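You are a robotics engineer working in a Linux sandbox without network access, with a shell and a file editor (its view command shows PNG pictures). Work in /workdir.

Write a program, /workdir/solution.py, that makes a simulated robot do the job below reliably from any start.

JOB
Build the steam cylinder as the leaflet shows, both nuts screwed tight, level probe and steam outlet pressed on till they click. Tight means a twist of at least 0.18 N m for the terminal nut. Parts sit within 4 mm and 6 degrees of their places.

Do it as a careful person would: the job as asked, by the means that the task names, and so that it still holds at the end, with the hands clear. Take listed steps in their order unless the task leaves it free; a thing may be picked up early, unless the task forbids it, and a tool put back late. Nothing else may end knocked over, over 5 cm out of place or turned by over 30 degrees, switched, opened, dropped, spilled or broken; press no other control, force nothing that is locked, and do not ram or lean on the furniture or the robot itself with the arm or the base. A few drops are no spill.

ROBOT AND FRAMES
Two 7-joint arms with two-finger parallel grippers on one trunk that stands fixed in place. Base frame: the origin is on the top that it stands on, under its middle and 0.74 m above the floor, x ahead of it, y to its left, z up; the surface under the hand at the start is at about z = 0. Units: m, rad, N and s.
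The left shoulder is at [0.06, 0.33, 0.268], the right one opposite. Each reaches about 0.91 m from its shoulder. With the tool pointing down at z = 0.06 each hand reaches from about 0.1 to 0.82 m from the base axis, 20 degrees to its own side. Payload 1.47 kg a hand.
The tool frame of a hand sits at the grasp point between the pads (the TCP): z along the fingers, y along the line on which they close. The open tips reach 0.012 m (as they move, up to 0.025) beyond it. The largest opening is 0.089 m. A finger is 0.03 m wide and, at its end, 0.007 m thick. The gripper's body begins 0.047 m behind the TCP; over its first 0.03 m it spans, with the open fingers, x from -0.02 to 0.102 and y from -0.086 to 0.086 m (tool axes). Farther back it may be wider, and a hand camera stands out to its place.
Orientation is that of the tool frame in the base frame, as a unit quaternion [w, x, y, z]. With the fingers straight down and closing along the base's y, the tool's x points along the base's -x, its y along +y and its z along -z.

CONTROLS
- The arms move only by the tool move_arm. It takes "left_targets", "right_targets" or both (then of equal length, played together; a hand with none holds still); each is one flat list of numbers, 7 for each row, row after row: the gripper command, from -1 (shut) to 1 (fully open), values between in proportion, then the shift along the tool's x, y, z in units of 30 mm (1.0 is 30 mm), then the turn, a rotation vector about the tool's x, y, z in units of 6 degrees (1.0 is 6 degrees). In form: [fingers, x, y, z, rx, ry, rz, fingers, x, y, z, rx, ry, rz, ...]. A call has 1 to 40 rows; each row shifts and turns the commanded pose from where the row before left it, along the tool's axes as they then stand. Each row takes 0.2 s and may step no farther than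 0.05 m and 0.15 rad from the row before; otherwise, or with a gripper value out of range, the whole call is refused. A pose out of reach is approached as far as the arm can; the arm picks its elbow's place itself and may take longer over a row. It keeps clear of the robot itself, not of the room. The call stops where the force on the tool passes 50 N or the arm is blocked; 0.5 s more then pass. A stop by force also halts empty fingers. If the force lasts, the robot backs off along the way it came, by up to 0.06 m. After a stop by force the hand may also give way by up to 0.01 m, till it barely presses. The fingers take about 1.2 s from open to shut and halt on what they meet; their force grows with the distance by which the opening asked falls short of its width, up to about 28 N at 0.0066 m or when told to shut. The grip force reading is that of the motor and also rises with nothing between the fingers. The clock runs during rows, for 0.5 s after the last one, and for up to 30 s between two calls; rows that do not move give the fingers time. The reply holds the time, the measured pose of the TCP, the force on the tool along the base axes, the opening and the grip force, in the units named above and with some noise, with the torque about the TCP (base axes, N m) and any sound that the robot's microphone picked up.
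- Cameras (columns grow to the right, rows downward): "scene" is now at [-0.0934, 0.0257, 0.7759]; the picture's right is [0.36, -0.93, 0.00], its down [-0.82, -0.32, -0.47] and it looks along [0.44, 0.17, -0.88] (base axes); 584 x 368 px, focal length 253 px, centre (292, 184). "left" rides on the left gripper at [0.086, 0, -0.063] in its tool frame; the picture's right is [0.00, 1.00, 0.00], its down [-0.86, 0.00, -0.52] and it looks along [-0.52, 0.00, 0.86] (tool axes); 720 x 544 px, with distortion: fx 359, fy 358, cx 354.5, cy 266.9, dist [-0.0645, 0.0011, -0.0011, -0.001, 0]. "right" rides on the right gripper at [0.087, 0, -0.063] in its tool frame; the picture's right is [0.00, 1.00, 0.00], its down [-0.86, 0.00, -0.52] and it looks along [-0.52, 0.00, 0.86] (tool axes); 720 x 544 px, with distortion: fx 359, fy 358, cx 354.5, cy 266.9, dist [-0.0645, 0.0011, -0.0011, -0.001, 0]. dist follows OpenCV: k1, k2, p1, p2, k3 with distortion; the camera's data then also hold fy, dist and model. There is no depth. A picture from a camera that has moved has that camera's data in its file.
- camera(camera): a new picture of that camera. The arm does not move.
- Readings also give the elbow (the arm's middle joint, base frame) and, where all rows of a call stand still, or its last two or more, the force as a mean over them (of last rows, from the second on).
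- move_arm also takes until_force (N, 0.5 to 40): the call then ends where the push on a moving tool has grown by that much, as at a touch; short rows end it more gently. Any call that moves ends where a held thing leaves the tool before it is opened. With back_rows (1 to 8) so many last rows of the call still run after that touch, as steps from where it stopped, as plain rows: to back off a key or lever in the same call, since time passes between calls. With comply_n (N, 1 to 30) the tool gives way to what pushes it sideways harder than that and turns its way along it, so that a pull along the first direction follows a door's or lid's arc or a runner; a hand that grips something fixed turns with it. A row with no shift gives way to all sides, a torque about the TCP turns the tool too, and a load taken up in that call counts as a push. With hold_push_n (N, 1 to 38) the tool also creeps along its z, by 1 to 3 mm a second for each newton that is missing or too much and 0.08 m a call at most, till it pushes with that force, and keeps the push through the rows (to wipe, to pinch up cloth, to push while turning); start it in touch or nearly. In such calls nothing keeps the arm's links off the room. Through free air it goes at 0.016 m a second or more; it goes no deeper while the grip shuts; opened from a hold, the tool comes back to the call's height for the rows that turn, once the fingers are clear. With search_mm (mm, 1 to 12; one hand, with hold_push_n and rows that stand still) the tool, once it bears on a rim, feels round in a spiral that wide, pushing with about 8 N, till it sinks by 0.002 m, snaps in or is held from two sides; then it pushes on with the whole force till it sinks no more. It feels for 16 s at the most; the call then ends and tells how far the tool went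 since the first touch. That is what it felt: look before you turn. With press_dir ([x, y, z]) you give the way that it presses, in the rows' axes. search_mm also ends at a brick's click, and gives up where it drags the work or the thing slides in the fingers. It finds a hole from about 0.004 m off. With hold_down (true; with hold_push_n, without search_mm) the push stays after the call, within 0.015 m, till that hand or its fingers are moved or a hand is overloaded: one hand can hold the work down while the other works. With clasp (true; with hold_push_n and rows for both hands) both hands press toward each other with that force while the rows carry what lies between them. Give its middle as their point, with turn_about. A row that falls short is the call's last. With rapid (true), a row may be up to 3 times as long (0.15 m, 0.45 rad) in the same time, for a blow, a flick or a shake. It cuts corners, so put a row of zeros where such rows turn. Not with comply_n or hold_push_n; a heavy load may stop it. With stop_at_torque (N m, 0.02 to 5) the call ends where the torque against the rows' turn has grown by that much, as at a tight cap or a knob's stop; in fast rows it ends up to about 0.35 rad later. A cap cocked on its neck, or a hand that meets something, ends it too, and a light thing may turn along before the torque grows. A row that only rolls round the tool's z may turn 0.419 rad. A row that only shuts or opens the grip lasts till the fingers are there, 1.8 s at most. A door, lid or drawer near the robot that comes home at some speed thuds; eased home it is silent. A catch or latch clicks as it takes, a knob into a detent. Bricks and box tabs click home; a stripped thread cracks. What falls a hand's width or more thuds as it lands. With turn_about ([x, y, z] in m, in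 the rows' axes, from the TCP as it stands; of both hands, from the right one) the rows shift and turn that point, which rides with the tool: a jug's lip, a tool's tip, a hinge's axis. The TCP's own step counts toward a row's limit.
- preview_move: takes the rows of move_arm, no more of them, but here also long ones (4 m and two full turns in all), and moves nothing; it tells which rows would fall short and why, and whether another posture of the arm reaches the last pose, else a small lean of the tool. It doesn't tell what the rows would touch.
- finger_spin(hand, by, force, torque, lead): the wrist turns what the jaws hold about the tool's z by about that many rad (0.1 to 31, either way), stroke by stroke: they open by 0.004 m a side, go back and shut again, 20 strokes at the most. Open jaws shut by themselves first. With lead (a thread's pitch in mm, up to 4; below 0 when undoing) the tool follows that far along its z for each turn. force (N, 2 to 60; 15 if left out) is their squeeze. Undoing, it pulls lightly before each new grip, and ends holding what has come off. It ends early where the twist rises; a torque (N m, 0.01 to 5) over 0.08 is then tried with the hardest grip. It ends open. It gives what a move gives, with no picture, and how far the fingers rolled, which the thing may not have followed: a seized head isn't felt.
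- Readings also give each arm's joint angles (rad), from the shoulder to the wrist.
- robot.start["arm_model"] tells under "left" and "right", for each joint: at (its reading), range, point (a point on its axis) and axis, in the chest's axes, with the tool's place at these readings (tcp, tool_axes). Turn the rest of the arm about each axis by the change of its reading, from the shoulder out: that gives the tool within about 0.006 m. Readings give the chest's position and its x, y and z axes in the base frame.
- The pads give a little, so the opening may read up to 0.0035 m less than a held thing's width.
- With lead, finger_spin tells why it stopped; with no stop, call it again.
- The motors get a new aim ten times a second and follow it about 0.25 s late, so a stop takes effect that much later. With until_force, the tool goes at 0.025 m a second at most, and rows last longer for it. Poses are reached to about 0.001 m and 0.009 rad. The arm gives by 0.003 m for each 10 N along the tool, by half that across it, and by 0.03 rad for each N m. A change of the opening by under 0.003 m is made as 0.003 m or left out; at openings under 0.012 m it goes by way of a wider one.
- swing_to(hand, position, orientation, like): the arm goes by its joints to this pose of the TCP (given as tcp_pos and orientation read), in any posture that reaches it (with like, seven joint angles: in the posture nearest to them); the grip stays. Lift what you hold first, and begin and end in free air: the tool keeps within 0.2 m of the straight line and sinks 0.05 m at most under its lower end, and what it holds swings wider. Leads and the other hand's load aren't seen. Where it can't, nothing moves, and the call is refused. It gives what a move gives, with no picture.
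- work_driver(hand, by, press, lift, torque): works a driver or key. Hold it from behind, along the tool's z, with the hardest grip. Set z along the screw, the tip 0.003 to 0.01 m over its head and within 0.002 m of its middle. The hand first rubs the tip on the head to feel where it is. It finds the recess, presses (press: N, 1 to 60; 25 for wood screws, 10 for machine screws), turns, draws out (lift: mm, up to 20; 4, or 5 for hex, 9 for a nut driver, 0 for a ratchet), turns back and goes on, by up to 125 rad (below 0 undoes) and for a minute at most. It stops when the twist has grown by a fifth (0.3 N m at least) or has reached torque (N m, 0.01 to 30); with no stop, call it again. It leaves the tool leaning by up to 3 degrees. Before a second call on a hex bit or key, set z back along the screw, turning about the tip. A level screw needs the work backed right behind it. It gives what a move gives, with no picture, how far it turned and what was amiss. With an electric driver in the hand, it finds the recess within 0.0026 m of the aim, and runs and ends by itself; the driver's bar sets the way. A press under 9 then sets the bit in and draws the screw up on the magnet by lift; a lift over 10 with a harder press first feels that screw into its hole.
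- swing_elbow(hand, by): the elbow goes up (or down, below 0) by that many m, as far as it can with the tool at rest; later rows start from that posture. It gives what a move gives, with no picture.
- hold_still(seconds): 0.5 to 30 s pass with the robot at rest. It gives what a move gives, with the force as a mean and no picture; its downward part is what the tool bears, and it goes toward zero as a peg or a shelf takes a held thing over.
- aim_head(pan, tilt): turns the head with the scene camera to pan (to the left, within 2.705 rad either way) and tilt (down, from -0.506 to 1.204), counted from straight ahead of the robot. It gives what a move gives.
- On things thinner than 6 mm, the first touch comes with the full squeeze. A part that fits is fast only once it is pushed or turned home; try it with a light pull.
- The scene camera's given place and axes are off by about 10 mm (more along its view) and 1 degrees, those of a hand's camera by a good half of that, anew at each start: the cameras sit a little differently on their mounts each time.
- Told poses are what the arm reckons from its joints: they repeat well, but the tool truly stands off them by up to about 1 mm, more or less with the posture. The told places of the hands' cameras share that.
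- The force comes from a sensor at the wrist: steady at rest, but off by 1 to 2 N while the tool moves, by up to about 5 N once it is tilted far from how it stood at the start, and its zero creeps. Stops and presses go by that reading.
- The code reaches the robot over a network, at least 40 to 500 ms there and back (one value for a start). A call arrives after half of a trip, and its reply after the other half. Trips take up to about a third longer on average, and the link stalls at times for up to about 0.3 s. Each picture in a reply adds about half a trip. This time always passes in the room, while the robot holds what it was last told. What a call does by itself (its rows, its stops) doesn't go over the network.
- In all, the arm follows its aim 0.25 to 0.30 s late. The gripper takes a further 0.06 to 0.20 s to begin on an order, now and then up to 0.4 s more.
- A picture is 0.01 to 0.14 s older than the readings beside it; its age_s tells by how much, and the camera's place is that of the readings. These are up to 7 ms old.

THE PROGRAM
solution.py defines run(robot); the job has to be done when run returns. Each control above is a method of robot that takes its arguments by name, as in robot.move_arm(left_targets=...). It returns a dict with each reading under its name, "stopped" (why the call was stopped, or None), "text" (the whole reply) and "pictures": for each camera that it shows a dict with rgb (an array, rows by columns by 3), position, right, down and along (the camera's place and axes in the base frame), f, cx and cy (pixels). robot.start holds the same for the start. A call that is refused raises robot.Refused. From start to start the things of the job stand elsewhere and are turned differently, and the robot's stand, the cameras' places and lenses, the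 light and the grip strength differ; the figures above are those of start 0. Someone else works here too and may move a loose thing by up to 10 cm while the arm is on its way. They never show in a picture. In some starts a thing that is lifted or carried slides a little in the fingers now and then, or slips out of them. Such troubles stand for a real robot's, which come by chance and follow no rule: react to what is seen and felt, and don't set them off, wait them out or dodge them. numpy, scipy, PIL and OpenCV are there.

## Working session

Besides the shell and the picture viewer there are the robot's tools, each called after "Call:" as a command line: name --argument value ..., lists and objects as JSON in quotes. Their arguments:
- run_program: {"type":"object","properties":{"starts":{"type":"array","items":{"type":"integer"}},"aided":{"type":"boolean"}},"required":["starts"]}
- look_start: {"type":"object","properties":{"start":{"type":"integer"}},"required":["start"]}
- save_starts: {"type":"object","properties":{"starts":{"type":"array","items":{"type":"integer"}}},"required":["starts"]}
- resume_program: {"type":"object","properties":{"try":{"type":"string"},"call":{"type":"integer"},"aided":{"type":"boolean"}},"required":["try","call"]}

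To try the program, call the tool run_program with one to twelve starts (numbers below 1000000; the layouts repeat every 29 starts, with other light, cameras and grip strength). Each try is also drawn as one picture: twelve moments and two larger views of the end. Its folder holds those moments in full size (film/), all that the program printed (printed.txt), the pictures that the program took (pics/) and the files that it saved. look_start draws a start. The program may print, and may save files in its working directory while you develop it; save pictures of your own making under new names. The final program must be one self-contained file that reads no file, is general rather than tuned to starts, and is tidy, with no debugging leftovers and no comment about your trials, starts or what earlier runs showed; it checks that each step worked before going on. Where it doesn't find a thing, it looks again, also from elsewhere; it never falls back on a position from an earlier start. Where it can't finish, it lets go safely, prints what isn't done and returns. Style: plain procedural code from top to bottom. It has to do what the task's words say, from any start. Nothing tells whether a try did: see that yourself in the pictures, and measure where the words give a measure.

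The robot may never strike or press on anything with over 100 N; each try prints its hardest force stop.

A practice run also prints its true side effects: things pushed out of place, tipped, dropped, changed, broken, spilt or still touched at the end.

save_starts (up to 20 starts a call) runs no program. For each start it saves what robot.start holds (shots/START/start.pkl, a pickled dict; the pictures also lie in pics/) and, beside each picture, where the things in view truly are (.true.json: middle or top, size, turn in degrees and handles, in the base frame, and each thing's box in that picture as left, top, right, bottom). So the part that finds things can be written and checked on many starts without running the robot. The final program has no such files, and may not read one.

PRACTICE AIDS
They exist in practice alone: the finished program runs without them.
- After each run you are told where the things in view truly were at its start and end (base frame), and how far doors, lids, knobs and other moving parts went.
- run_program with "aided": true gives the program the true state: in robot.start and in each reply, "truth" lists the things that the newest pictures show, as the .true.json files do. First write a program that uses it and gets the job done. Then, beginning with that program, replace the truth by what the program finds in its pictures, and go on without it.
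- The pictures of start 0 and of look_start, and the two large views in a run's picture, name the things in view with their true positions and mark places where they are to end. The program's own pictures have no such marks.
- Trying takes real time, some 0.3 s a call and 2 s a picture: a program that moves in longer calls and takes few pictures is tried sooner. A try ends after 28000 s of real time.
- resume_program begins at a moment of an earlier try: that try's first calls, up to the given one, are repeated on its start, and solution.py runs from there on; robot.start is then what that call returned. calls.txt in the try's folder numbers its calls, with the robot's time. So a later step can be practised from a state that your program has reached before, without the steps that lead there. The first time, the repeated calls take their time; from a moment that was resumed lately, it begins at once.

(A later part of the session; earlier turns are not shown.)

```bash
cd /workdir && cat src/g_plan.py
```

```text
# ---------------------------------------------------------------- planning grasps

def site(z, width, depth, rank=0, y=0, turned=(0, 0, 0), least=5):
    """A place for the pads, in mm; rank 0 is best.

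    They close along its y. The tips pass it by depth, or by least when they lean.
    """
    return {"frame": shift(0, y / 1000, z / 1000) @ turn(np.radians(turned)), "width": width / 1000,
            "depth": depth / 1000, "least": min(least, depth) / 1000, "rank": rank}


ENDWAYS = ((90, 0, 0), (-90, 0, 0))
SITES = {
    "strainer": [site(99, 12.8, 10), site(70, 30.2, 12, 2), site(44, 30.2, 12, 3), site(16, 30.2, 12, 4)],
    "electrode": [site(145, 5.7, 24, turned=(0, 0, 90)), site(145, 5.7, 24, 2), site(104, 13.3, 6, 4),
                  site(60, 60, 3, 5, least=2)],
    "bar": [site(5, 26, 3.5, turned=(0, 0, 90))] + [site(8, 26, 5, 1, y, (0, 0, 90)) for y in (-47, 47)]
    + [site(5, 26, 3.5, 3, y, (0, 0, 90)) for y in (-25, 25)],
    "gasket": [site(2.5, 8.4, 2, 0, y) for y in (71.4, -71.4)],
    "lid": [site(16, 24, 8, turned=(0, 0, angle)) for angle in range(0, 360, 15)],
    "washer": [site(2.4, 24, 4.5), site(3.8, 24, 4.5, 4, least=0)],
    "nut": [site(9, 25.6, 5), site(6, 25.6, 5, 1), site(12.5, 25.6, 5, 1)]
    + [site(7, 14, 7, 3, turned=way) for way in ENDWAYS],
    "probe": [site(46, 16, 8), site(52, 16, 8, 2), site(18, 4.8, 6, 3, least=2), site(9, 4.8, 6, 4, least=2)]
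    + [site(28, 55.8, 6, 4, turned=way) for way in ENDWAYS],
    "outlet": [site(36, 22.8, 9), site(10, 33.6, 9, 1)]
    + [site(23, 45.8, 9, 3, turned=way, least=-7) for way in ENDWAYS],
}
LEANS = (0, -15, -30, 15, 25, 33, -45, -68)
MOST_SLOPE = 0.35  # of the line on which the fingers close

# The tilts in which a part is laid down to be gripped anew, the one nearest to its seat first; and where.
STAGES = {"strainer": (0, 90), "electrode": (86,), "nut": (0, 90, 180), "probe": (90,), "outlet": (101, 0, 180)}
SPOTS = [(0.09, -0.36), (0.04, -0.36), (0.12, -0.33), (-0.125, -0.27), (-0.125, -0.2), (0.05, 0.14), (0.05, 0.22),
         (-0.125, -0.12), (0.12, -0.11), (0.05, 0.29), (-0.06, 0.28)]
RAILS = (-0.085, 0.19, 0.022)  # the gasket's holder

# How far above the board these may be let go, if the fingers stand out below them.
MOST_DROP = {"washer": 0.02, "gasket": 0.014}

# Round the board: table, wall and what stands beyond its two ends.
SURROUNDINGS = [box(-600, 600, -900, 900, -50, 0), box(385, 500, -900, 900, 0, 900), box(-170, 170, -900, -443, 0, 78),
                box(-170, 170, -900, -475, 0, 150), box(-200, 200, 440, 900, 0, 60)]
UNDER_RIM = [tube(81, 12, 133, hole=74)]  # this room cannot be reached from above
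TRUNK = [tube(55, 0, 800), tube(65, 0, 340, x=60, y=330), tube(65, 0, 340, x=60, y=-330)]
ROOMY, TIGHT, GROUND_GAP = 0.004, 0.001, 0.0012
TRAVEL_LEVEL, OVER_STUDS = 0.26, 0.205
FAILED = []  # hand and pose of the grasps and placements that have just failed


def shape(solids, pose=np.eye(4)):
    """Solids prepared for clearance checks."""
    return {"solids": solids, "points": apply(pose, surface(solids, 0.005)), "back": inverse(pose),
            "centres": np.array([solid["centre"] for solid in solids]),
            "sizes": np.array([solid["size"] for solid in solids])}


@lru_cache(maxsize=None)
def hand_shape(opening, closing_to=None):
    return shape(fingers(opening, closing_to) + HAND_BODY)


@lru_cache(maxsize=None)
def part_shape(kind):
    return shape(SOLIDS[kind])


def is_hooked(part):
    """Whether it is the gasket, hanging from a stud down over the shell's rim."""
    return part is not None and part["kind"] == "gasket" and tilt(part["pose"]) > 45


def obstacles(*without):
    """All that the hands must keep off, but for these parts."""
    fixed = SURROUNDINGS if any(map(is_hooked, without)) else SURROUNDINGS + UNDER_RIM
    return [shape(*body) for body in bodies(*without) + [(fixed, SCENE["board"]), (TRUNK, np.eye(4))]]


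def keeps_off(points, body, margin):
    """Whether all the points stay margin away from the body."""
    local = apply(body["back"], points)
    near = ((body["centres"] + body["sizes"] + margin > local.min(axis=0))
            & (body["centres"] - body["sizes"] - margin < local.max(axis=0)))
    return all(distance_to(body["solids"][k], local).min() >= margin for k in np.flatnonzero(near.all(axis=1)))


def is_clear(body, pose, room, margin):
    """Whether the body stays margin away from what is beside it and GROUND_GAP above what is under it."""
    pose = shift(z=max(margin - GROUND_GAP, 0)) @ pose
    points, back = apply(pose, body["points"]), inverse(pose)
    return (all(keeps_off(points, other, margin) for other in room)
            and all(keeps_off(apply(back, other["points"]), body, margin) for other in room))


def lean_of(tool):
    return np.degrees(np.arctan2(-tool[..., 2, 0], -tool[..., 2, 2]))


def outward_heading(hand, point):
    return heading(point[:2] - ROBOT["arms"][hand]["point"][0][:2])


def strain(hand, tool):
    """How awkward a pose is: the arm folded or stretched, the wrist rolled far, the hand leaning."""
    distance = np.linalg.norm(tool[:2, 3] - ROBOT["arms"][hand]["point"][0][:2])
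    roll = wrapped(heading(tool[:3, 1]) + 90 - outward_heading(hand, tool[:3, 3]))
    return 4 * abs(distance - 0.4) + abs(roll) / 360 + abs(lean_of(tool)) / 12 + 8 * abs(tool[2, 1])


def raised(tool, points, level):
    """The tool's pose, lifted until none of the points that ride with it is below level."""
    return shift(z=max(0, level - apply(tool, points)[:, 2].min())) @ tool


def is_possible(hand, tool, points):
    """Whether the arm can take this pose, with the points that ride on it well away from the other arm's shoulder."""
    from_shoulder = apply(tool, points) - ROBOT["arms"][other_hand(hand)]["point"][0]
    return np.linalg.norm(from_shoulder[:, :2], axis=1).min() > 0.15 and posture(hand, tool) is not None


def tops(hand, tool, points):
    """The possible poses at travelling height: straight above this one, then ever farther aside."""
    for distance, angle in [(0, 0), *product((0.06, 0.12), (180, 0, 90, -90))]:
        aside = apply(about_z(outward_heading(hand, tool[:3, 3]) + angle), [distance, 0, 0])
        top = shift(*aside) @ raised(tool, points, TRAVEL_LEVEL)
        if is_possible(hand, top, points):
            yield top


def in_reach(hand, tool, points, room):
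    """Whether the arm can come down to this pose with its forearm clear of the room."""
    if (any(hand == failed[0] and is_near(tool, failed[1], 0.05, 12) for failed in FAILED)
            or not is_possible(hand, tool, points)
            or not is_possible(hand, raised(shift(z=0.09) @ tool, points, OVER_STUDS + 0.025), points)
            or next(tops(hand, tool, points), None) is None):
        return False
    model = ROBOT["arms"][hand]
    elbow, wrist, axis = model["point"][3], model["point"][5], model["axis"][4]
    along = np.linspace(wrist, wrist + 0.8 * axis * (axis @ (elbow - wrist)), 8)
    forearm = apply(arm_chain(model, posture(hand, tool))[4], along)
    return all(keeps_off(forearm, other, 0.052) for other in room)


def turned_copies(kind, pose):
    """The poses in which the part looks just the same."""
    if kind not in SYMMETRY:
        pose = shift(*pose[:3, 3]) @ about_z(heading(pose[:3, 2])) @ about_y(tilt(pose))
    return pose @ TURNS[::SYMMETRY.get(kind, 15) // 15]


def fingerprint(pose):
    return (pose.round(4) + 0).tobytes()


def pad_points(place, lean, headroom):
    """Where on the pad the site may lie so that the pad's lower corner stays off the ground: across and depth."""
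    sine, cosine = np.sin(np.radians(lean)), np.cos(np.radians(lean))
    spare = headroom - GROUND_GAP - 0.0003 - 0.015 * abs(sine)
    options = [(across, min(place["depth"], (spare + across * sine) / cosine))
               for across in np.array([0, 4, -4, 8, -8, 11, -11]) / 1000]
    options = [(across, depth) for across, depth in options if depth >= (place["least"] if lean else 0)]
    options = options[:1] + [option for option in options[1:] if abs(option[0]) == 0.008]
    return options + [(across, depth / 2) for across, depth in options if not lean]


def grasps(kind, pose):
    """All ways to take the part, best first. Each has the tool's pose and the grip: the part in the tool's frame."""
    found, tried = [], set()
    bottom = apply(pose, part_shape(kind)["points"])[:, 2].min()
    levels = sorted(levels_near(middle(kind, pose)), key=lambda level: abs(level - bottom))[:2]
    levels += [0] * int(bottom > 0.03)
    places = [dict(place, depth=place["depth"] + 0.005 * hangs(kind, pose)) for place in SITES[kind]]
    for place, copy in product(places, turned_copies(kind, pose)):
        frame = copy @ place["frame"]
        pitch = np.degrees(np.arctan2(-frame[2, 0], frame[2, 2]))
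        facing = frame @ about_y(-pitch)
        if abs(frame[2, 1]) > MOST_SLOPE or fingerprint(facing) in tried:
            continue
        tried.add(fingerprint(facing))
        height = frame[2, 3] - abs(frame[2, 1]) * (place["width"] / 2 + 0.012)
        for lean in LEANS:
            for across, depth in {pad for level in levels for pad in pad_points(place, lean, height - level)}:
                pad = shift(across, 0, finger_reach(place["width"]) - depth)
                hold = pad @ about_y(lean - 180)
                tool, grip = facing @ inverse(hold), hold @ about_y(pitch) @ inverse(place["frame"])
                cost = place["rank"] + 150 * (place["depth"] - depth) + 150 * abs(across)
                found += [{"kind": kind, "hand": hand, "tool": tool, "grip": grip, "width": place["width"], "pad": pad,
                           "cost": cost + strain(hand, tool)} for hand in HANDS]
    return sorted(found, key=lambda grasp: grasp["cost"])


def load_points(grasp):
    """Points of the hand and of the part that it holds, in the tool's frame."""
    return np.vstack([hand_shape(grasp["width"])["points"], apply(grasp["grip"], part_shape(grasp["kind"])["points"])])


def opening_for(grasp, margin):
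    return grasp["width"] + 3 * margin + 0.002


def can_take(grasp, room, margin):
    """Whether the hand fits round the part, clear of the room, and the arm gets there."""
    part = [part_shape(grasp["kind"])]
    return (is_clear(hand_shape(opening_for(grasp, margin), grasp["width"]), grasp["tool"], room, margin)
            and is_clear(hand_shape(grasp["width"] + 0.002), inverse(grasp["grip"]), part, 0.0002)
            and in_reach(grasp["hand"], grasp["tool"], load_points(grasp), room))


def is_flimsy(grasp):
    """Whether only a corner of the pads holds a nut; that will do to turn it over on the spot, but not to carry it."""
    return grasp["kind"] == "nut" and lean_of(grasp["tool"]) < -50


def goal_at(kind, pose, lowest_lean, highest_lean):
    return {"pose": pose, "copies": turned_copies(kind, pose), "leans": (lowest_lean, highest_lean)}


def placements(grasp, goal, room):
    """Poses of the tool that bring the part to the goal and leave the hand room to open, best first."""
    opened = hand_shape(grasp["width"] + 0.007, grasp["width"])
    tools, (lowest, highest) = goal["copies"] @ inverse(grasp["grip"]), goal["leans"]
    tools = tools[(abs(tools[:, 2, 1]) < MOST_SLOPE) & (lean_of(tools) > lowest) & (lean_of(tools) < highest)]
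    if is_flimsy(grasp):
        tools = [tool for tool in tools if is_near(tool, grasp["tool"], 0.06, 95)]
    for margin, low in product((ROOMY, 0.0005), sorted(tools, key=lambda tool: strain(grasp["hand"], tool))):
        tool = raised(low, opened["points"], BOARD_TOP + GROUND_GAP + 0.0003)
        if (tool[2, 3] - low[2, 3] < MOST_DROP.get(grasp["kind"], 0.009) and is_clear(opened, tool, room, margin)
                and in_reach(grasp["hand"], tool, load_points(grasp), room)):
            yield tool


def transfers(kind, pose, goals, room, margins):
    """Each grasp that can bring the part from this pose to one of the goals, with that goal."""
    reached = {}
    for margin, grasp in product(margins, grasps(kind, pose)):
        key = (grasp["hand"], fingerprint(grasp["grip"]), is_flimsy(grasp) and fingerprint(grasp["tool"]))
        if key not in reached:
            reached[key] = next((goal for goal in goals if next(placements(grasp, goal, room), None) is not None), None)
        if reached[key] and (margin >= ROOMY or lean_of(grasp["tool"]) > -40) and can_take(grasp, room, margin):
            yield dict(grasp, opening=opening_for(grasp, margin)), reached[key]


def free_spots(kind, part_tilt, room):
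    """Goals on the board where the part can be laid down in this tilt."""
    steepest = 56 if kind == "gasket" else 46
    headings = (0, 90) if kind == "bar" else (0,) if part_tilt % 180 == 0 else (45, 75, 100)
    for spot, angle in product([(x, y, BOARD_TOP) for x, y in SPOTS] + [RAILS] * (kind == "gasket"), headings):
        pose = resting(kind, apply(SCENE["board"], spot), spot[2], part_tilt, angle)
        if is_clear(part_shape(kind), shift(z=0.002) @ pose, room, 0.012):
            yield goal_at(kind, pose, -steepest, steepest)


def plans(part, seat, room):
    """Grasps with their goals: the seat if that can be done at once, else a spot from which to go on."""
    kind = part["kind"]
    yield from transfers(kind, part["pose"], [seat], room, (ROOMY, TIGHT))
    known = [seat]
    for part_tilt in STAGES.get(kind, (0,)):
        onward = list(known)
        spots = (spot for spot in free_spots(kind, part_tilt, room)
                 if np.linalg.norm((spot["pose"] - part["pose"])[:3, 3]) > 0.01
                 and any(transfers(kind, spot["pose"], onward, room, (0.006,))))
        while some := list(islice(spots, 3)):
            yield from transfers(kind, part["pose"], some, room, (ROOMY, TIGHT))
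            known += some


def ways_out(kind, pose, room):
    """The directions in which the part is free to slide or roll, those first that lead to the most open place."""
    ways, body = [], part_shape(kind)
    apart = [other for other in room if is_clear(body, shift(z=0.003) @ pose, [other], -0.002)]
    for way in (about_z(heading(pose[:3, 2])) @ TURNS[6::12] if rolls(pose) else TURNS[::3])[:, :3, 0]:
        ends = [shift(*(way * distance)) @ pose for distance in np.arange(0.01, 0.065, 0.01)]
        free = list(takewhile(lambda end: is_clear(body, shift(z=0.003) @ end, apart, 0), ends))
        if len(free) > 1:
            openness = sum(can_take(grasp, room, ROOMY) for grasp in grasps(kind, free[-1])[:240:3])
            ways.append((openness, way, len(free) * 0.01))
    return [way[1:] for way in ranked(ways) if way[0]]


def drags(kind, pose, room):
    """Ways to draw the part out by the shut fingertips on its top: the hand, its two poses and the part's new one."""
    crown = np.r_[middle(kind, pose)[:2], apply(pose, part_shape(kind)["points"])[:, 2].max()]
    crowns = [crown] + [crown + side * pose[:3, 2] for side in (-0.03, 0.03) if kind == "strainer"]
    ways, shut = ways_out(kind, pose, room), hand_shape(0)
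    for (way, distance), lean, crown, side, hand in product(ways, (0, 15, 30, 45), crowns, (-1, 1), HANDS):
        corner = hand_pose(crown + 0.005 * way, heading(way) + 90 + 90 * side, side * lean)
        start = corner @ shift(-0.015 * side, 0, -finger_reach(0))
        stroke = way * min(distance, 0.04)
        lag = stroke / 2 * rolls(pose)
        end = shift(*stroke[:2], -np.linalg.norm(lag) * np.tan(np.radians(lean))) @ start
        if all(is_clear(shut, shift(z=-0.002) @ tool, room, TIGHT) and in_reach(hand, tool, shut["points"], room)
               for tool in poses_between(start, end, 0.02)):
            yield hand, start, shift(*stroke) @ start, shift(*(stroke - lag)) @ pose
```

```bash
cd /workdir && cat src/i_handle.py src/j_build.py
```

```text
# ---------------------------------------------------------------- handling a part

def come_down_on(part, grasp):
    """Brings the open fingers round the part, after a last look. False if the arm cannot get there."""
    hand, kind = grasp["hand"], part["kind"]
    near = grasp["tool"] @ shift(z=-0.045) if hangs(**part) else shift(z=0.045) @ grasp["tool"]
    if not approach(hand, near, grasp["opening"]) or not reachable(hand, grasp["tool"]):
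        FAILED.append((hand, grasp["tool"]))
        return False
    spreads = (1.5, 1.5, 0.01, 0.01, 0.01, 0.01)
    score, pose = follow([look(hand)], SOLIDS[kind], part["pose"], 0.005, spreads, bodies(part))
    if score < 0.6 * PLAUSIBLE:
        raise Trouble("the %s is no longer where it was" % kind)
    grasp["tool"] = pose @ inverse(part["pose"]) @ grasp["tool"]
    creep(hand, shift(z=-0.0007) @ grasp["tool"], 4, 0.004)
    if AIM[hand][2, 3] > grasp["tool"][2, 3] + 0.003:
        FAILED.append((hand, grasp["tool"]))
        raise Trouble("the fingers met something on their way to the %s" % kind)
    return True


def pick(part, grasp):
    """Takes the part. False if the arm cannot get there."""
    hand = grasp["hand"]
    if not come_down_on(part, grasp):
        return False
    jaws(hand, 0)
    if not has_hold(hand, grasp):
        jaws(hand, grasp["opening"])
        FAILED.append((hand, grasp["tool"]))
        raise Trouble("the fingers missed the %s" % part["kind"])
    across, _, along = apply(inverse(tool_pose(hand)), grasp["tool"][:3, 3])
    HELD[hand] = dict(grasp, planned=grasp["grip"], grip=shift(across, 0, along) @ grasp["grip"])
    LOOSE[:] = [other for other in LOOSE if other is not part]
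    if is_hooked(part):  # up off the stud, then out from under the rim
        creep(hand, shift(z=0.025) @ AIM[hand])
        creep(hand, shift(*0.025 * unit((part["pose"] - SCENE["shell"])[:2, 3])) @ AIM[hand])
    return True


def pick_by_plan(part, options):
    """Takes the part by the first of these plans that works out. Gives the hand and the goal."""
    return next(((grasp["hand"], goal) for grasp, goal in islice(options, 15) if pick(part, grasp)), (None, None))


def measure_twist(view, grip):
    """By how many degrees an electrode has turned about its stud in the fingers."""
    asides = nudge(np.outer(np.linspace(-0.0015, 0.0015, 11), np.r_[view["tool"][:3, 1], 0, 0, 0]))

    def match(angle):
        pose = view["tool"] @ grip @ about_z(angle)
        points, normals = outline(view, [PLATE_TOP], pose, [(SOLIDS["electrode"][:2], pose)])
        matches = agreement(view, "sharp", project(view, points, asides @ pose), normals)
        return matches.sum(axis=1).max() / (len(points) + 5)

    return max(range(-25, 26), key=lambda angle: match(angle) - 0.01 * abs(angle))


def measure_grip(view, grasp):
    """How the part sits in the fingers; it may have slid down. An electrode, seen edge on, shows only its twist."""
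    if grasp["kind"] == "electrode":
        upright = tilt(view["tool"] @ grasp["grip"]) < 45
        return grasp["grip"] @ about_z(measure_twist(view, grasp["grip"]) if upright else 0)
    solids, others = SOLIDS[grasp["kind"]], bodies()
    pad = view["tool"] @ grasp["pad"]
    level_pad = pad @ about_y(lean_of(pad))
    fits = []
    for slide in np.arange(0, 0.016, 0.003):
        guess = shift(z=-slide) @ view["tool"] @ grasp["planned"]
        _, pose = scan([view], solids, guess, 0.0015, others, level_pad[:3, 1:3].T)
        score, pose = refine([view], solids, pose, (0.002, 0.4, 1, 0.3, 0.002, 1.5), others, level_pad)
        fits.append((score - 4 * slide, pose))
    score, pose = best(fits)
    return inverse(view["tool"]) @ pose if score > PLAUSIBLE else grasp["planned"]


def present(hand, goal, height):
    """Brings the held part this high above the goal. Gives the view from there and the tool's pose at the goal."""
    grasp = HELD[hand]
    for tool in islice(placements(dict(grasp, grip=grasp["planned"]), goal, obstacles()), 8):
        if approach(hand, shift(z=height) @ tool, 0) and reachable(hand, tool):
            view = look(hand)
            grasp["grip"] = measure_grip(view, grasp)
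            return view, tool @ grasp["planned"] @ inverse(grasp["grip"])
        FAILED.append((hand, tool))
    raise Trouble("the %s cannot be brought to its place in this grip" % grasp["kind"])


def release(hand):
    jaws(hand, HELD.pop(hand)["width"] + 0.007)
    rise(hand)


def lay_down(hand, spot):
    """Lays the held part on the board. Gives it as a loose part."""
    _, tool = present(hand, spot, 0.03)
    glide(hand, shift(z=0.015) @ tool)
    fingers_free = raised(shift(z=-0.002) @ tool, hand_shape(HELD[hand]["width"])["points"], BOARD_TOP + GROUND_GAP)
    creep(hand, fingers_free, 3, 0.002)
    part = {"kind": HELD[hand]["kind"], "pose": spot["pose"]}
    LOOSE.insert(0, part)
    release(hand)
    return part


def make_room(part, seat):
    """Lays aside a part that is in the way of gripping this one. True if the way is then free."""
    for other in sorted(LOOSE, key=lambda other: np.linalg.norm(middle(**other) - middle(**part)))[1:3]:
        if any(plans(part, seat, obstacles(part, other))) and inspect(other):
            kind, room = other["kind"], obstacles(other)
            spots = [spot for part_tilt in STAGES.get(kind, (0,)) for spot in free_spots(kind, part_tilt, room)
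                     if np.linalg.norm(middle(kind, spot["pose"]) - middle(**part)) > 0.14]
            hand, spot = pick_by_plan(other, transfers(kind, other["pose"], spots, room, (ROOMY, TIGHT)))
            if hand:
                lay_down(hand, spot)
                break
    return any(plans(part, seat, obstacles(part)))


def draw_out(part):
    """Draws a part that cannot be gripped into the open, with a light press on its top. True if it did."""
    kind = part["kind"]
    if kind in ("gasket", "lid", "electrode") or (kind == "strainer" and tilt(part["pose"]) < 45):
        return False
    for hand, start, end, pose in islice(drags(kind, part["pose"], obstacles(part)), 4):
        if approach(hand, shift(z=0.02) @ start, 0) and reachable(hand, start) and reachable(hand, end):
            if not creep(hand, shift(z=-0.008) @ start, 2, 0.002):
                down = (AIM[hand][:3, :3].T @ -UP).tolist()
                move(hand, shift(*(end - start)[:3, 3]) @ AIM[hand], 0.004, hold_push_n=3, press_dir=down)
                part["pose"] = pose
            move(hand, shift(z=0.02) @ AIM[hand], 0.005)
            return True
    return False


def let_go():
    """Puts back whatever is still between the fingers, and lifts the hands clear."""
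    for hand, grasp in list(HELD.items()):
        with suppress(Trouble):
            grasp["width"], tool = jaws(hand, 0), grasp["tool"] @ grasp["planned"] @ inverse(grasp["grip"])
            if grasp["width"] > 0.002 and approach(hand, shift(z=0.06) @ tool, 0):
                creep(hand, shift(z=-0.002) @ tool, 4, 0.003)
        release(hand)
    for hand in HANDS:
        lift_clear(hand)


# ---------------------------------------------------------------- the steps of the leaflet

MOST_SETBACKS = 8  # in one step


def place_of(step):
    """The part's pose in the cylinder's frame."""
    return shift(*np.array(step[1:4]) / 1000) @ about_z(step[4])


def seat_of(step):
    """The goal at which the part is let go."""
    lean = {"electrode": 42, "probe": 36, "outlet": 36}.get(step[0], 8)
    return goal_at(step[0], SCENE["shell"] @ shift(z=LET_GO.get(step[0], 0)) @ place_of(step), -lean, lean)


def gates(step):
    """Where the part's bottom has to be when it meets each of its guides, in the base frame."""
    reach = 0.06 if step[0] in ("bar", "lid") else 0.01
    for name in GUIDES[step[0]]:
        guides = [solid for solid in BUILT if solid["name"] == name
                  and np.linalg.norm((solid["centre"] - place_of(step)[:3, 3])[:2]) < reach]
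        yield apply(SCENE["shell"], [*np.mean([solid["centre"][:2] for solid in guides], axis=0), top_of(guides[0])])


def sink(hand, gate, level):
    """Lowers the tool from a gate's level to this one, feeling its way where the part catches. True if it gets in."""
    def gets_below(height):
        creep(hand, shift(z=min(0, level - 0.002 - AIM[hand][2, 3])) @ AIM[hand], 7, 0.003)
        return tool_pose(hand)[2, 3] < height

    start, inside = AIM[hand], max(gate - 0.0075, level + 0.003)
    if HELD[hand]["kind"] != "electrode":
        if gets_below(level + 0.0025):
            return True
        move(hand, AIM[hand], hold_push_n=8, search_mm=4, press_dir=(AIM[hand][:3, :3].T @ -UP).tolist())
        return gets_below(inside)
    # An electrode would turn in the fingers if it were dragged, so it is lifted between tries.
    for x, y in ((0, 0.002), (0, -0.002), (0.002, 0), (-0.002, 0), (0, 0)):
        if gets_below(inside):
            return True
        move(hand, shift(z=start[2, 3] - AIM[hand][2, 3]) @ AIM[hand], 0.005)
        move(hand, shift(x, y) @ start)
    return False


def thread_in(hand, gate_tools, seated_tool):
    """Lowers the held part past each of its guides in turn. True if it reaches its seat."""
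    creep(hand, shift(z=0.005) @ gate_tools[0], 4)
    settle(hand, gate_tools[0], HELD[hand]["grip"][:3, 3])
    for above, below in zip(gate_tools, gate_tools[1:]):
        if not (sink(hand, above[2, 3], below[2, 3] + 0.006)
                and creep(hand, shift(*(below - above)[:2, 3]) @ AIM[hand], 10)):
            return False
    return sink(hand, gate_tools[-1][2, 3], seated_tool[2, 3])


def insert(hand, step):
    """Lowers the held part into its seat and lets it go."""
    for _ in range(3):
        seat, before = seat_of(step), SCENE["shell"]
        view, tool = present(hand, seat, next(gates(step))[2] - seat["pose"][2, 3] + HOVER.get(step[0], 0.022))
        grip = HELD[hand]["grip"]
        review_cylinder([view], [(SOLIDS[step[0]], view["tool"] @ grip)])
        tool = SCENE["shell"] @ inverse(before) @ tool
        if thread_in(hand, [shift(*(gate - (tool @ grip)[:3, 3])) @ tool for gate in gates(step)], tool):
            release(hand)
            return
        glide(hand, shift(z=view["tool"][2, 3] - AIM[hand][2, 3]) @ AIM[hand], 15)
    raise Trouble("the %s does not go into its place" % step[0])


def find_seated(step):
    """Looks for the step's part in its place, home or not. Gives its pose, or None."""
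    kind, home = step[0], SCENE["shell"] @ place_of(step)
    views, others = close_views(np.r_[home[:2, 3], 0.19]), bodies()
    if not views:
        return None
    fits = [follow(views, SOLIDS[kind], shift(z=height) @ home, 0.005, (1.5, 1.5, 1.5, 2, 2, 2), others)
            for height in np.arange(0, LET_GO.get(kind, 0) + 0.002, 0.003)]
    score, pose = which_way_up(views, kind, best(by_colour(views, kind, fit, others) for fit in fits), others)
    others = [(SOLIDS[kind], pose)] if score > SURE else []
    review_cylinder(views, others)
    review_pins(views, others)
    return pose if score > SURE else None


def is_home(step, pose):
    """Whether no point of the part stands much above its place."""
    points = part_shape(step[0])["points"]
    return pose is not None and (apply(pose, points) - apply(place_of(step), points))[:, 2].max() < 0.0045


def is_started(step, pose):
    """Whether a nut stands the right way up on its stud, or a push fit on its boss."""
    return pose is not None and step[0] in ("nut", "probe", "outlet") and tilt(pose) < 90


def note_built(step, pose):
    """Adds the part to the cylinder. Its pins stand where they were measured, until the lid holds them."""
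    for pin in BUILT:
        if step[0] == "lid" and pin["name"] in PINS:
            pin.update(centre=np.r_[np.round(pin["centre"][:2] / 0.05) * 0.05, pin["centre"][2]], held=True)
    for solid in SOLIDS[step[0]]:
        built = dict(placed(solid, place_of(step)), edges=solid["round"])
        if solid["name"] in PINS:
            built["centre"][:2] = apply(inverse(SCENE["shell"]) @ pose, solid["centre"])[:2]
        BUILT.append(built)


def tighten(pose):
    """Runs the nut down its stud until it takes the torque."""
    nut, room = {"kind": "nut", "pose": shift(*pose[:3, 3])}, obstacles()
    grip_point = pose[:3, 3] + (finger_reach(NUT_WIDTH) + 0.001) * UP
    options = [(hand, hand_pose(grip_point, outward_heading(hand, pose[:3, 3]) + roll - 180))
               for hand in HANDS for roll in (75, 105)]
    for hand, tool in sorted(options, key=lambda option: strain(*option)):
        grasp = {"hand": hand, "tool": tool, "opening": NUT_WIDTH + 0.014}
        if in_reach(hand, tool, riding(hand), room) and come_down_on(nut, grasp):
            break
    else:
        FAILED.clear()
        raise Trouble("no hand can turn the nut")
    start, turned = AIM[hand], 0
    for _ in range(5):
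        reply = call("finger_spin", hand=hand, by=15, force=15, torque=TIGHT_TORQUE, lead=1000 * PITCH)
        AIM[hand], OPENING[hand] = tool_pose(hand), reading(hand, "gripper_width")
        turned += reply["fingers rolled"]
        if reply["stopped"]:
            break
        move(hand, shift(z=-min(turned * PITCH / (2 * np.pi), LET_GO["nut"])) @ start)
    jaws(hand, grasp["opening"])
    lift_clear(hand)
    if "torque" not in (reply["stopped"] or ""):
        raise Trouble("the nut did not get tight")


def press_home(kind, pose):
    """Presses on the part's top with the shut fingers until it clicks."""
    room, top = obstacles(), apply(pose, UP * max(map(top_of, SOLIDS[kind])))
    options = [(hand, hand_pose(top + finger_reach(0) * UP, yaw)) for hand in HANDS for yaw in range(0, 360, 45)]
    for hand, tool in sorted(options, key=lambda option: strain(*option)):
        if in_reach(hand, tool, riding(hand), room) and approach(hand, shift(z=0.03) @ tool, 0):
            break
    else:
        raise Trouble("no hand can press the %s" % kind)
    glide(hand, shift(z=0.008) @ tool)
    settle(hand, tool)
    free, force = np.array(reading(hand, "wrist_force")), np.zeros(3)
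    creep(hand, shift(z=-0.04) @ AIM[hand], 4, 0.002)
    for _ in range(40):
        stopped = move(hand, shift(*(0.00015 * force[:2]), -0.0025) @ AIM[hand], stop_at_torque=5)["stopped"]
        force = reading(hand, "wrist_force") - free
        if CLICKS or stopped or force[2] > 46:
            break
    move(hand, shift(z=0.02) @ tool_pose(hand), 0.005)
    lift_clear(hand)
    if not CLICKS:
        raise Trouble("the %s did not click" % kind)


def in_cylinder(part):
    return np.linalg.norm((part["pose"] - SCENE["shell"])[:2, 3]) < 0.08


def bring_to_seat(step):
    """Takes a part of the step's kind to its seat, laying it down on the way where it needs another grip."""
    kind = step[0]
    part = min((part for part in LOOSE if part["kind"] == kind),
               key=lambda part: (not in_cylinder(part), tilt(part["pose"])), default=None)
    for _ in range(6):
        if part is None or not (in_cylinder(part) or inspect(part)):
            raise Trouble("the %s was not found" % kind)
        seat = seat_of(step)
        hand, goal = pick_by_plan(part, plans(part, seat, obstacles(part)))
        if goal is seat:
            insert(hand, step)
            return
        if hand:
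            part = lay_down(hand, goal)
        elif not (make_room(part, seat) or draw_out(part)):
            break
    FAILED.clear()
    raise Trouble("no way was found to grip the %s" % kind)


def do_step(index, after_trouble):
    """Does one step of the leaflet. After trouble, it first finds out how things now stand."""
    step, kind, pose = STEPS[index], STEPS[index][0], None
    if after_trouble:
        let_go()
        pose = find_seated(step)
        take_stock([later[0] for later in STEPS[index + (pose is not None):]])
        if pose is not None and not (is_home(step, pose) or is_started(step, pose)):
            LOOSE.append({"kind": kind, "pose": pose})
            pose = None
    if pose is None:
        CLICKS.clear()
        bring_to_seat(step)
        pose = find_seated(step)
    if is_started(step, pose) and kind == "nut":
        tighten(pose)
        pose = find_seated(step)
    elif is_started(step, pose) and not (CLICKS and is_home(step, pose)):
        CLICKS.clear()
        press_home(kind, pose)
        pose = find_seated(step)
    if not is_home(step, pose):
        raise Trouble("the %s does not sit in its place" % kind)
    note_built(step, pose)
    FAILED.clear()


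def run(robot):
    connect(robot)
    done, setbacks, views = 0, 0, None
    while done < len(STEPS) and setbacks < MOST_SETBACKS:
        try:
            if views is None:
                views = get_bearings()
                take_stock([step[0] for step in STEPS], views)
            do_step(done, setbacks > 0)
            done, setbacks = done + 1, 0
        except Trouble as trouble:
            setbacks += 1
            print("Setback:", trouble)
    with suppress(Trouble):
        let_go()
    for hand in HANDS:
        with suppress(Trouble):
            park(hand)
    undone = [step[0] for step in STEPS[done:]]
    print("Not done: " + ", ".join(undone) if undone else "The steam cylinder is built.")
```

```bash
cd /workdir && cat src/h_move.py
```

```text
# ---------------------------------------------------------------- getting about

PARKING = {"left": hand_pose((0.3, 0.55, 0.33), 180), "right": hand_pose((0.3, -0.52, 0.33), 180)}
HELD = {}  # the grasp by which a hand holds a part


def riding(hand):
    """Points of the hand and of what it holds, in the tool's frame."""
    return load_points(HELD[hand]) if hand in HELD else hand_shape(0.018)["points"]


def has_hold(hand, grasp):
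    return abs(reading(hand, "gripper_width") - grasp["width"]) < 0.0035


def check_hold(hand):
    if hand in HELD and not has_hold(hand, HELD[hand]):
        raise Trouble("the %s has slipped" % HELD[hand]["kind"])


def creep(hand, goal, force=8, step=0.005):
    """Moves slowly and stops at a touch. True if the way was free."""
    stopped = move(hand, goal, step, until_force=force)["stopped"]
    check_hold(hand)
    return not stopped


def glide(hand, goal, force=8):
    """Moves slowly along a way that should be free."""
    if not creep(hand, goal, force):
        raise Trouble("the %s hand met something on its way" % hand)


def whole_room():
    """The obstacles for brisk moves. They include the room over the cylinder, where a part may just have been set."""
    return obstacles() + [shape([tube(62, 133, 1000 * OVER_STUDS)], SCENE["shell"])]


def is_free(hand, pose, room, margin):
    """Whether the hand, with its load or at any opening, stays margin away from the room and twice that above it."""
    pose = shift(z=-2 * margin) @ pose
    if hand not in HELD:
        return is_clear(hand_shape(FULL_OPENING, 0), pose, room, margin)
    return (is_clear(hand_shape(HELD[hand]["width"]), pose, room, margin)
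            and is_clear(part_shape(HELD[hand]["kind"]), pose @ HELD[hand]["grip"], room, margin))


def hover_over(hand, tool):
    """The lowest pose straight above this one from which the way up is free."""
    room, hover = whole_room(), raised(tool, riding(hand), TRAVEL_LEVEL)
    for height in np.arange(0, hover[2, 3] - tool[2, 3], 0.015)[::-1]:
        if not is_free(hand, shift(z=height) @ tool, room, 0.012):
            break
        hover = shift(z=height) @ tool
    return hover


def is_at(hand, goal):
    return is_near(AIM[hand], goal, 0.0005, 0.1)


def go_straight(hand, goal):
    """Moves briskly to goal if the straight way is free and in reach. True if the hand is there."""
    if not is_at(hand, goal):
        room, way = whole_room(), poses_between(AIM[hand], goal, 0.02)[1:-1]
        if not (all(is_free(hand, pose, room, 0.006) for pose in way) and reachable(hand, goal)):
            return False
        move(hand, goal)
        check_hold(hand)
    return True


def keeps_posture(hand, goal):
    """Whether all joints turn smoothly on the straight way to goal."""
    joints = [reading(hand, "joint angles")] + [posture(hand, pose) for pose in poses_between(AIM[hand], goal, 0.03)]
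    return all(angles is not None for angles in joints) and abs(np.diff(joints, axis=0)).max() < 0.5


def travel(hand, goal):
    """Swings to goal; where that is refused, by way of a pose halfway there. True if the hand is there."""
    half = shift(*(goal - AIM[hand])[:3, 3] / 2)
    stops = [raised(pose, riding(hand), TRAVEL_LEVEL) for pose in (inverse(half) @ goal, half @ AIM[hand])]
    arrived = swing(hand, goal) or any(swing(hand, stop) and swing(hand, goal) for stop in stops)
    check_hold(hand)
    return arrived


def rise(hand):
    """Rises slowly while things are near; a part that catches on its way up gets a second pull."""
    hover = hover_over(hand, AIM[hand])
    if not (is_at(hand, hover) or creep(hand, hover, 15)):
        glide(hand, hover, 15)


def lift_clear(hand):
    """Rises until the hand and its load are above everything on the board."""
    rise(hand)
    if not any(go_straight(hand, top) for top in tops(hand, AIM[hand], riding(hand))):
        raise Trouble("the %s hand cannot rise" % hand)


def park(hand):
    if not is_at(hand, PARKING[hand]):
        lift_clear(hand)
        if not travel(hand, PARKING[hand]):
            raise Trouble("the %s hand cannot get out of the way" % hand)


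def approach(hand, goal, opening):
    """Brings the hand to goal from above, with this opening. False if the arm cannot get there."""
    park(other_hand(hand))
    rise(hand)
    hover, near = hover_over(hand, goal), np.linalg.norm((AIM[hand] - goal)[:2, 3]) < 0.09
    if not (near and keeps_posture(hand, hover) and go_straight(hand, hover)):
        lift_clear(hand)
        if not any(travel(hand, top) and go_straight(hand, hover) for top in islice(tops(hand, goal, riding(hand)), 3)):
            return False
    if opening != OPENING[hand]:
        jaws(hand, opening)
    if not is_at(hand, goal):
        if not reachable(hand, goal):
            return False
        glide(hand, goal)
    return True


# ---------------------------------------------------------------- looking round

CAMERA = (0.086, 0, -0.063)  # in the tool's frame
OVERVIEW_LINES = {"left": (0.26, 0.12), "right": (-0.22, -0.04)}
OVERVIEWS = ((0.36, 0, -20), (0.28, 180, -10), (0.4, 90, -10))  # x, yaw and lean of the hand, one for each round
SEARCH_ORDER = ("electrode", "strainer", "lid", "gasket", "bar", "outlet", "probe", "washer", "nut")


def views_from(hand, tools):
    return [look(hand) for tool in tools if approach(hand, tool, FULL_OPENING)]


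def overview(hand, x, yaw, lean):
    return views_from(hand, [hand_pose((x, y, 0.31), yaw, lean) for y in OVERVIEW_LINES[hand]])


def views_round_shell(hand):
    place = SCENE["shell"][:3, 3]
    yaws = outward_heading(hand, place) + np.array([45, 135, 225, 315])
    return views_from(hand, [hand_pose((*place[:2], 0.28), yaw) for yaw in yaws])


def get_bearings():
    """Finds the shell, the board and the leaflet, and measures how both cameras sit. Gives the views of the board."""
    BUILT[:] = [dict(solid) for solid in SOLIDS["shell"]]
    for viewpoint in OVERVIEWS:
        views = []
        for hand in HANDS:
            far_views = overview(hand, *viewpoint)
            MOUNT[hand] = np.eye(4)
            if not views:
                _, SCENE["shell"] = find_shell(far_views)
            round_views = views_round_shell(hand)
            if len(round_views) < 3 or calibrate(hand, round_views, far_views) < SURE:
                break
            views += far_views
        else:
            if find_leaflet(views):
                return views
    raise Trouble("the cylinder shell or its leaflet was not found")


def close_views(point, without=None):
    """Two views of the point from near by and from different sides, as far as the arms allow."""
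    room, opened, crown, views = obstacles(without), hand_shape(FULL_OPENING), point + 0.006 * UP, []
    options = [(hand, hand_pose(point, yaw, lean) @ shift(z=-distance), distance)
               for hand, yaw, lean, distance in product(HANDS, range(0, 360, 45), (0, -20), (0.12, 0.2, 0.28))]
    for hand, tool, _ in sorted(options, key=lambda option: strain(*option[:2]) + 15 * option[2]):
        if views and (hand != views[0]["hand"] or tool[:3, 1] @ views[0]["tool"][:3, 1] > 0.2
                      or np.linalg.norm(apply(tool - views[0]["tool"], CAMERA)[:2]) < 0.08):
            continue
        hidden = any(hidden_by(solid, apply(inverse(pose), [crown]), apply(inverse(pose) @ tool, CAMERA))[0]
                     for solids, pose in bodies(without) + [(SURROUNDINGS, SCENE["board"])] for solid in solids)
        if (not hidden and is_clear(opened, shift(z=-0.02) @ tool, room, 0.012)
                and in_reach(hand, tool, opened["points"], room)):
            views += views_from(hand, [tool])
            if len(views) == 2:
                break
    return views


def inspect(part):
    """Looks closely at a part and notes how it lies. False if it is not there."""
    point, points = middle(**part), apply(part["pose"], part_shape(part["kind"])["points"])
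    views = close_views(point, part) or close_views(points[np.argmax(points[:, 2])], part)
    score, pose = identify(views, part["kind"], point, 0.014, part)
    if score > PLAUSIBLE:
        if part["kind"] in FLAT and tilt(pose) > 90:
            pose = turned_over(part["kind"], pose)
        gap = support_gap(part["kind"], pose)
        part["pose"] = shift(z=-gap) @ pose if abs(gap) < 0.003 and not hangs(part["kind"], pose) else pose
    return score > PLAUSIBLE


def is_new(part):
    """Whether the part lies neither where a known one does nor on the seat of its twin."""
    known = [middle(other["kind"], other["pose"]) for other in LOOSE]
    known += [apply(SCENE["shell"], np.array(step[1:4]) / 1000)
              for step in STEPS if step[0] == part["kind"] and step[2]]
    return all(np.linalg.norm((place - middle(part["kind"], part["pose"]))[:2]) > 0.014 for place in known)


def note_parts(views, kind, count, urgent):
    """Notes up to count parts of this kind; it looks closely at those that are doubtful or urgent."""
    for score, pose in leads(views, kind, count):
        part = {"kind": kind, "pose": pose}
        if is_new(part) and ((score > SURE and not urgent) or inspect(part)) and is_new(part):
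            LOOSE.append(part)
            count -= 1
            if not count:
                break


def take_stock(kinds, views=None):
    """Finds where these parts lie, looking again from elsewhere, and into the shell, for any that is missing."""
    LOOSE.clear()
    for attempt, viewpoint in enumerate(OVERVIEWS):
        if attempt or not views:
            views = [view for hand in HANDS for view in overview(hand, *viewpoint)]
        if attempt:
            views += views_round_shell(HANDS[attempt % 2])
        for kind in SEARCH_ORDER:
            if missing := kinds.count(kind) - sum(part["kind"] == kind for part in LOOSE):
                note_parts(views, kind, missing, kind == kinds[0])
        if len(LOOSE) == len(kinds):
            break


def review_cylinder(views, others):
    """Measures anew where the cylinder stands."""
    _, SCENE["shell"] = refine(views, BUILT, SCENE["shell"], (1, 1, 0.5, 0.01, 0.01, 0.5), others, SCENE["shell"])


def review_pins(views, others):
    """Measures anew how the pins in the cylinder lean."""
    for pin in BUILT:
        if pin["name"] in PINS and not pin.get("held"):
            rest = [([solid for solid in BUILT if solid is not pin], SCENE["shell"])]
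            score, pose = follow(views, [pin], SCENE["shell"], 0.006, (1, 1, 0.01, 0.01, 0.01, 0.01), others + rest)
            if score > PLAUSIBLE:
                pin["centre"] = apply(inverse(SCENE["shell"]) @ pose, pin["centre"])
```

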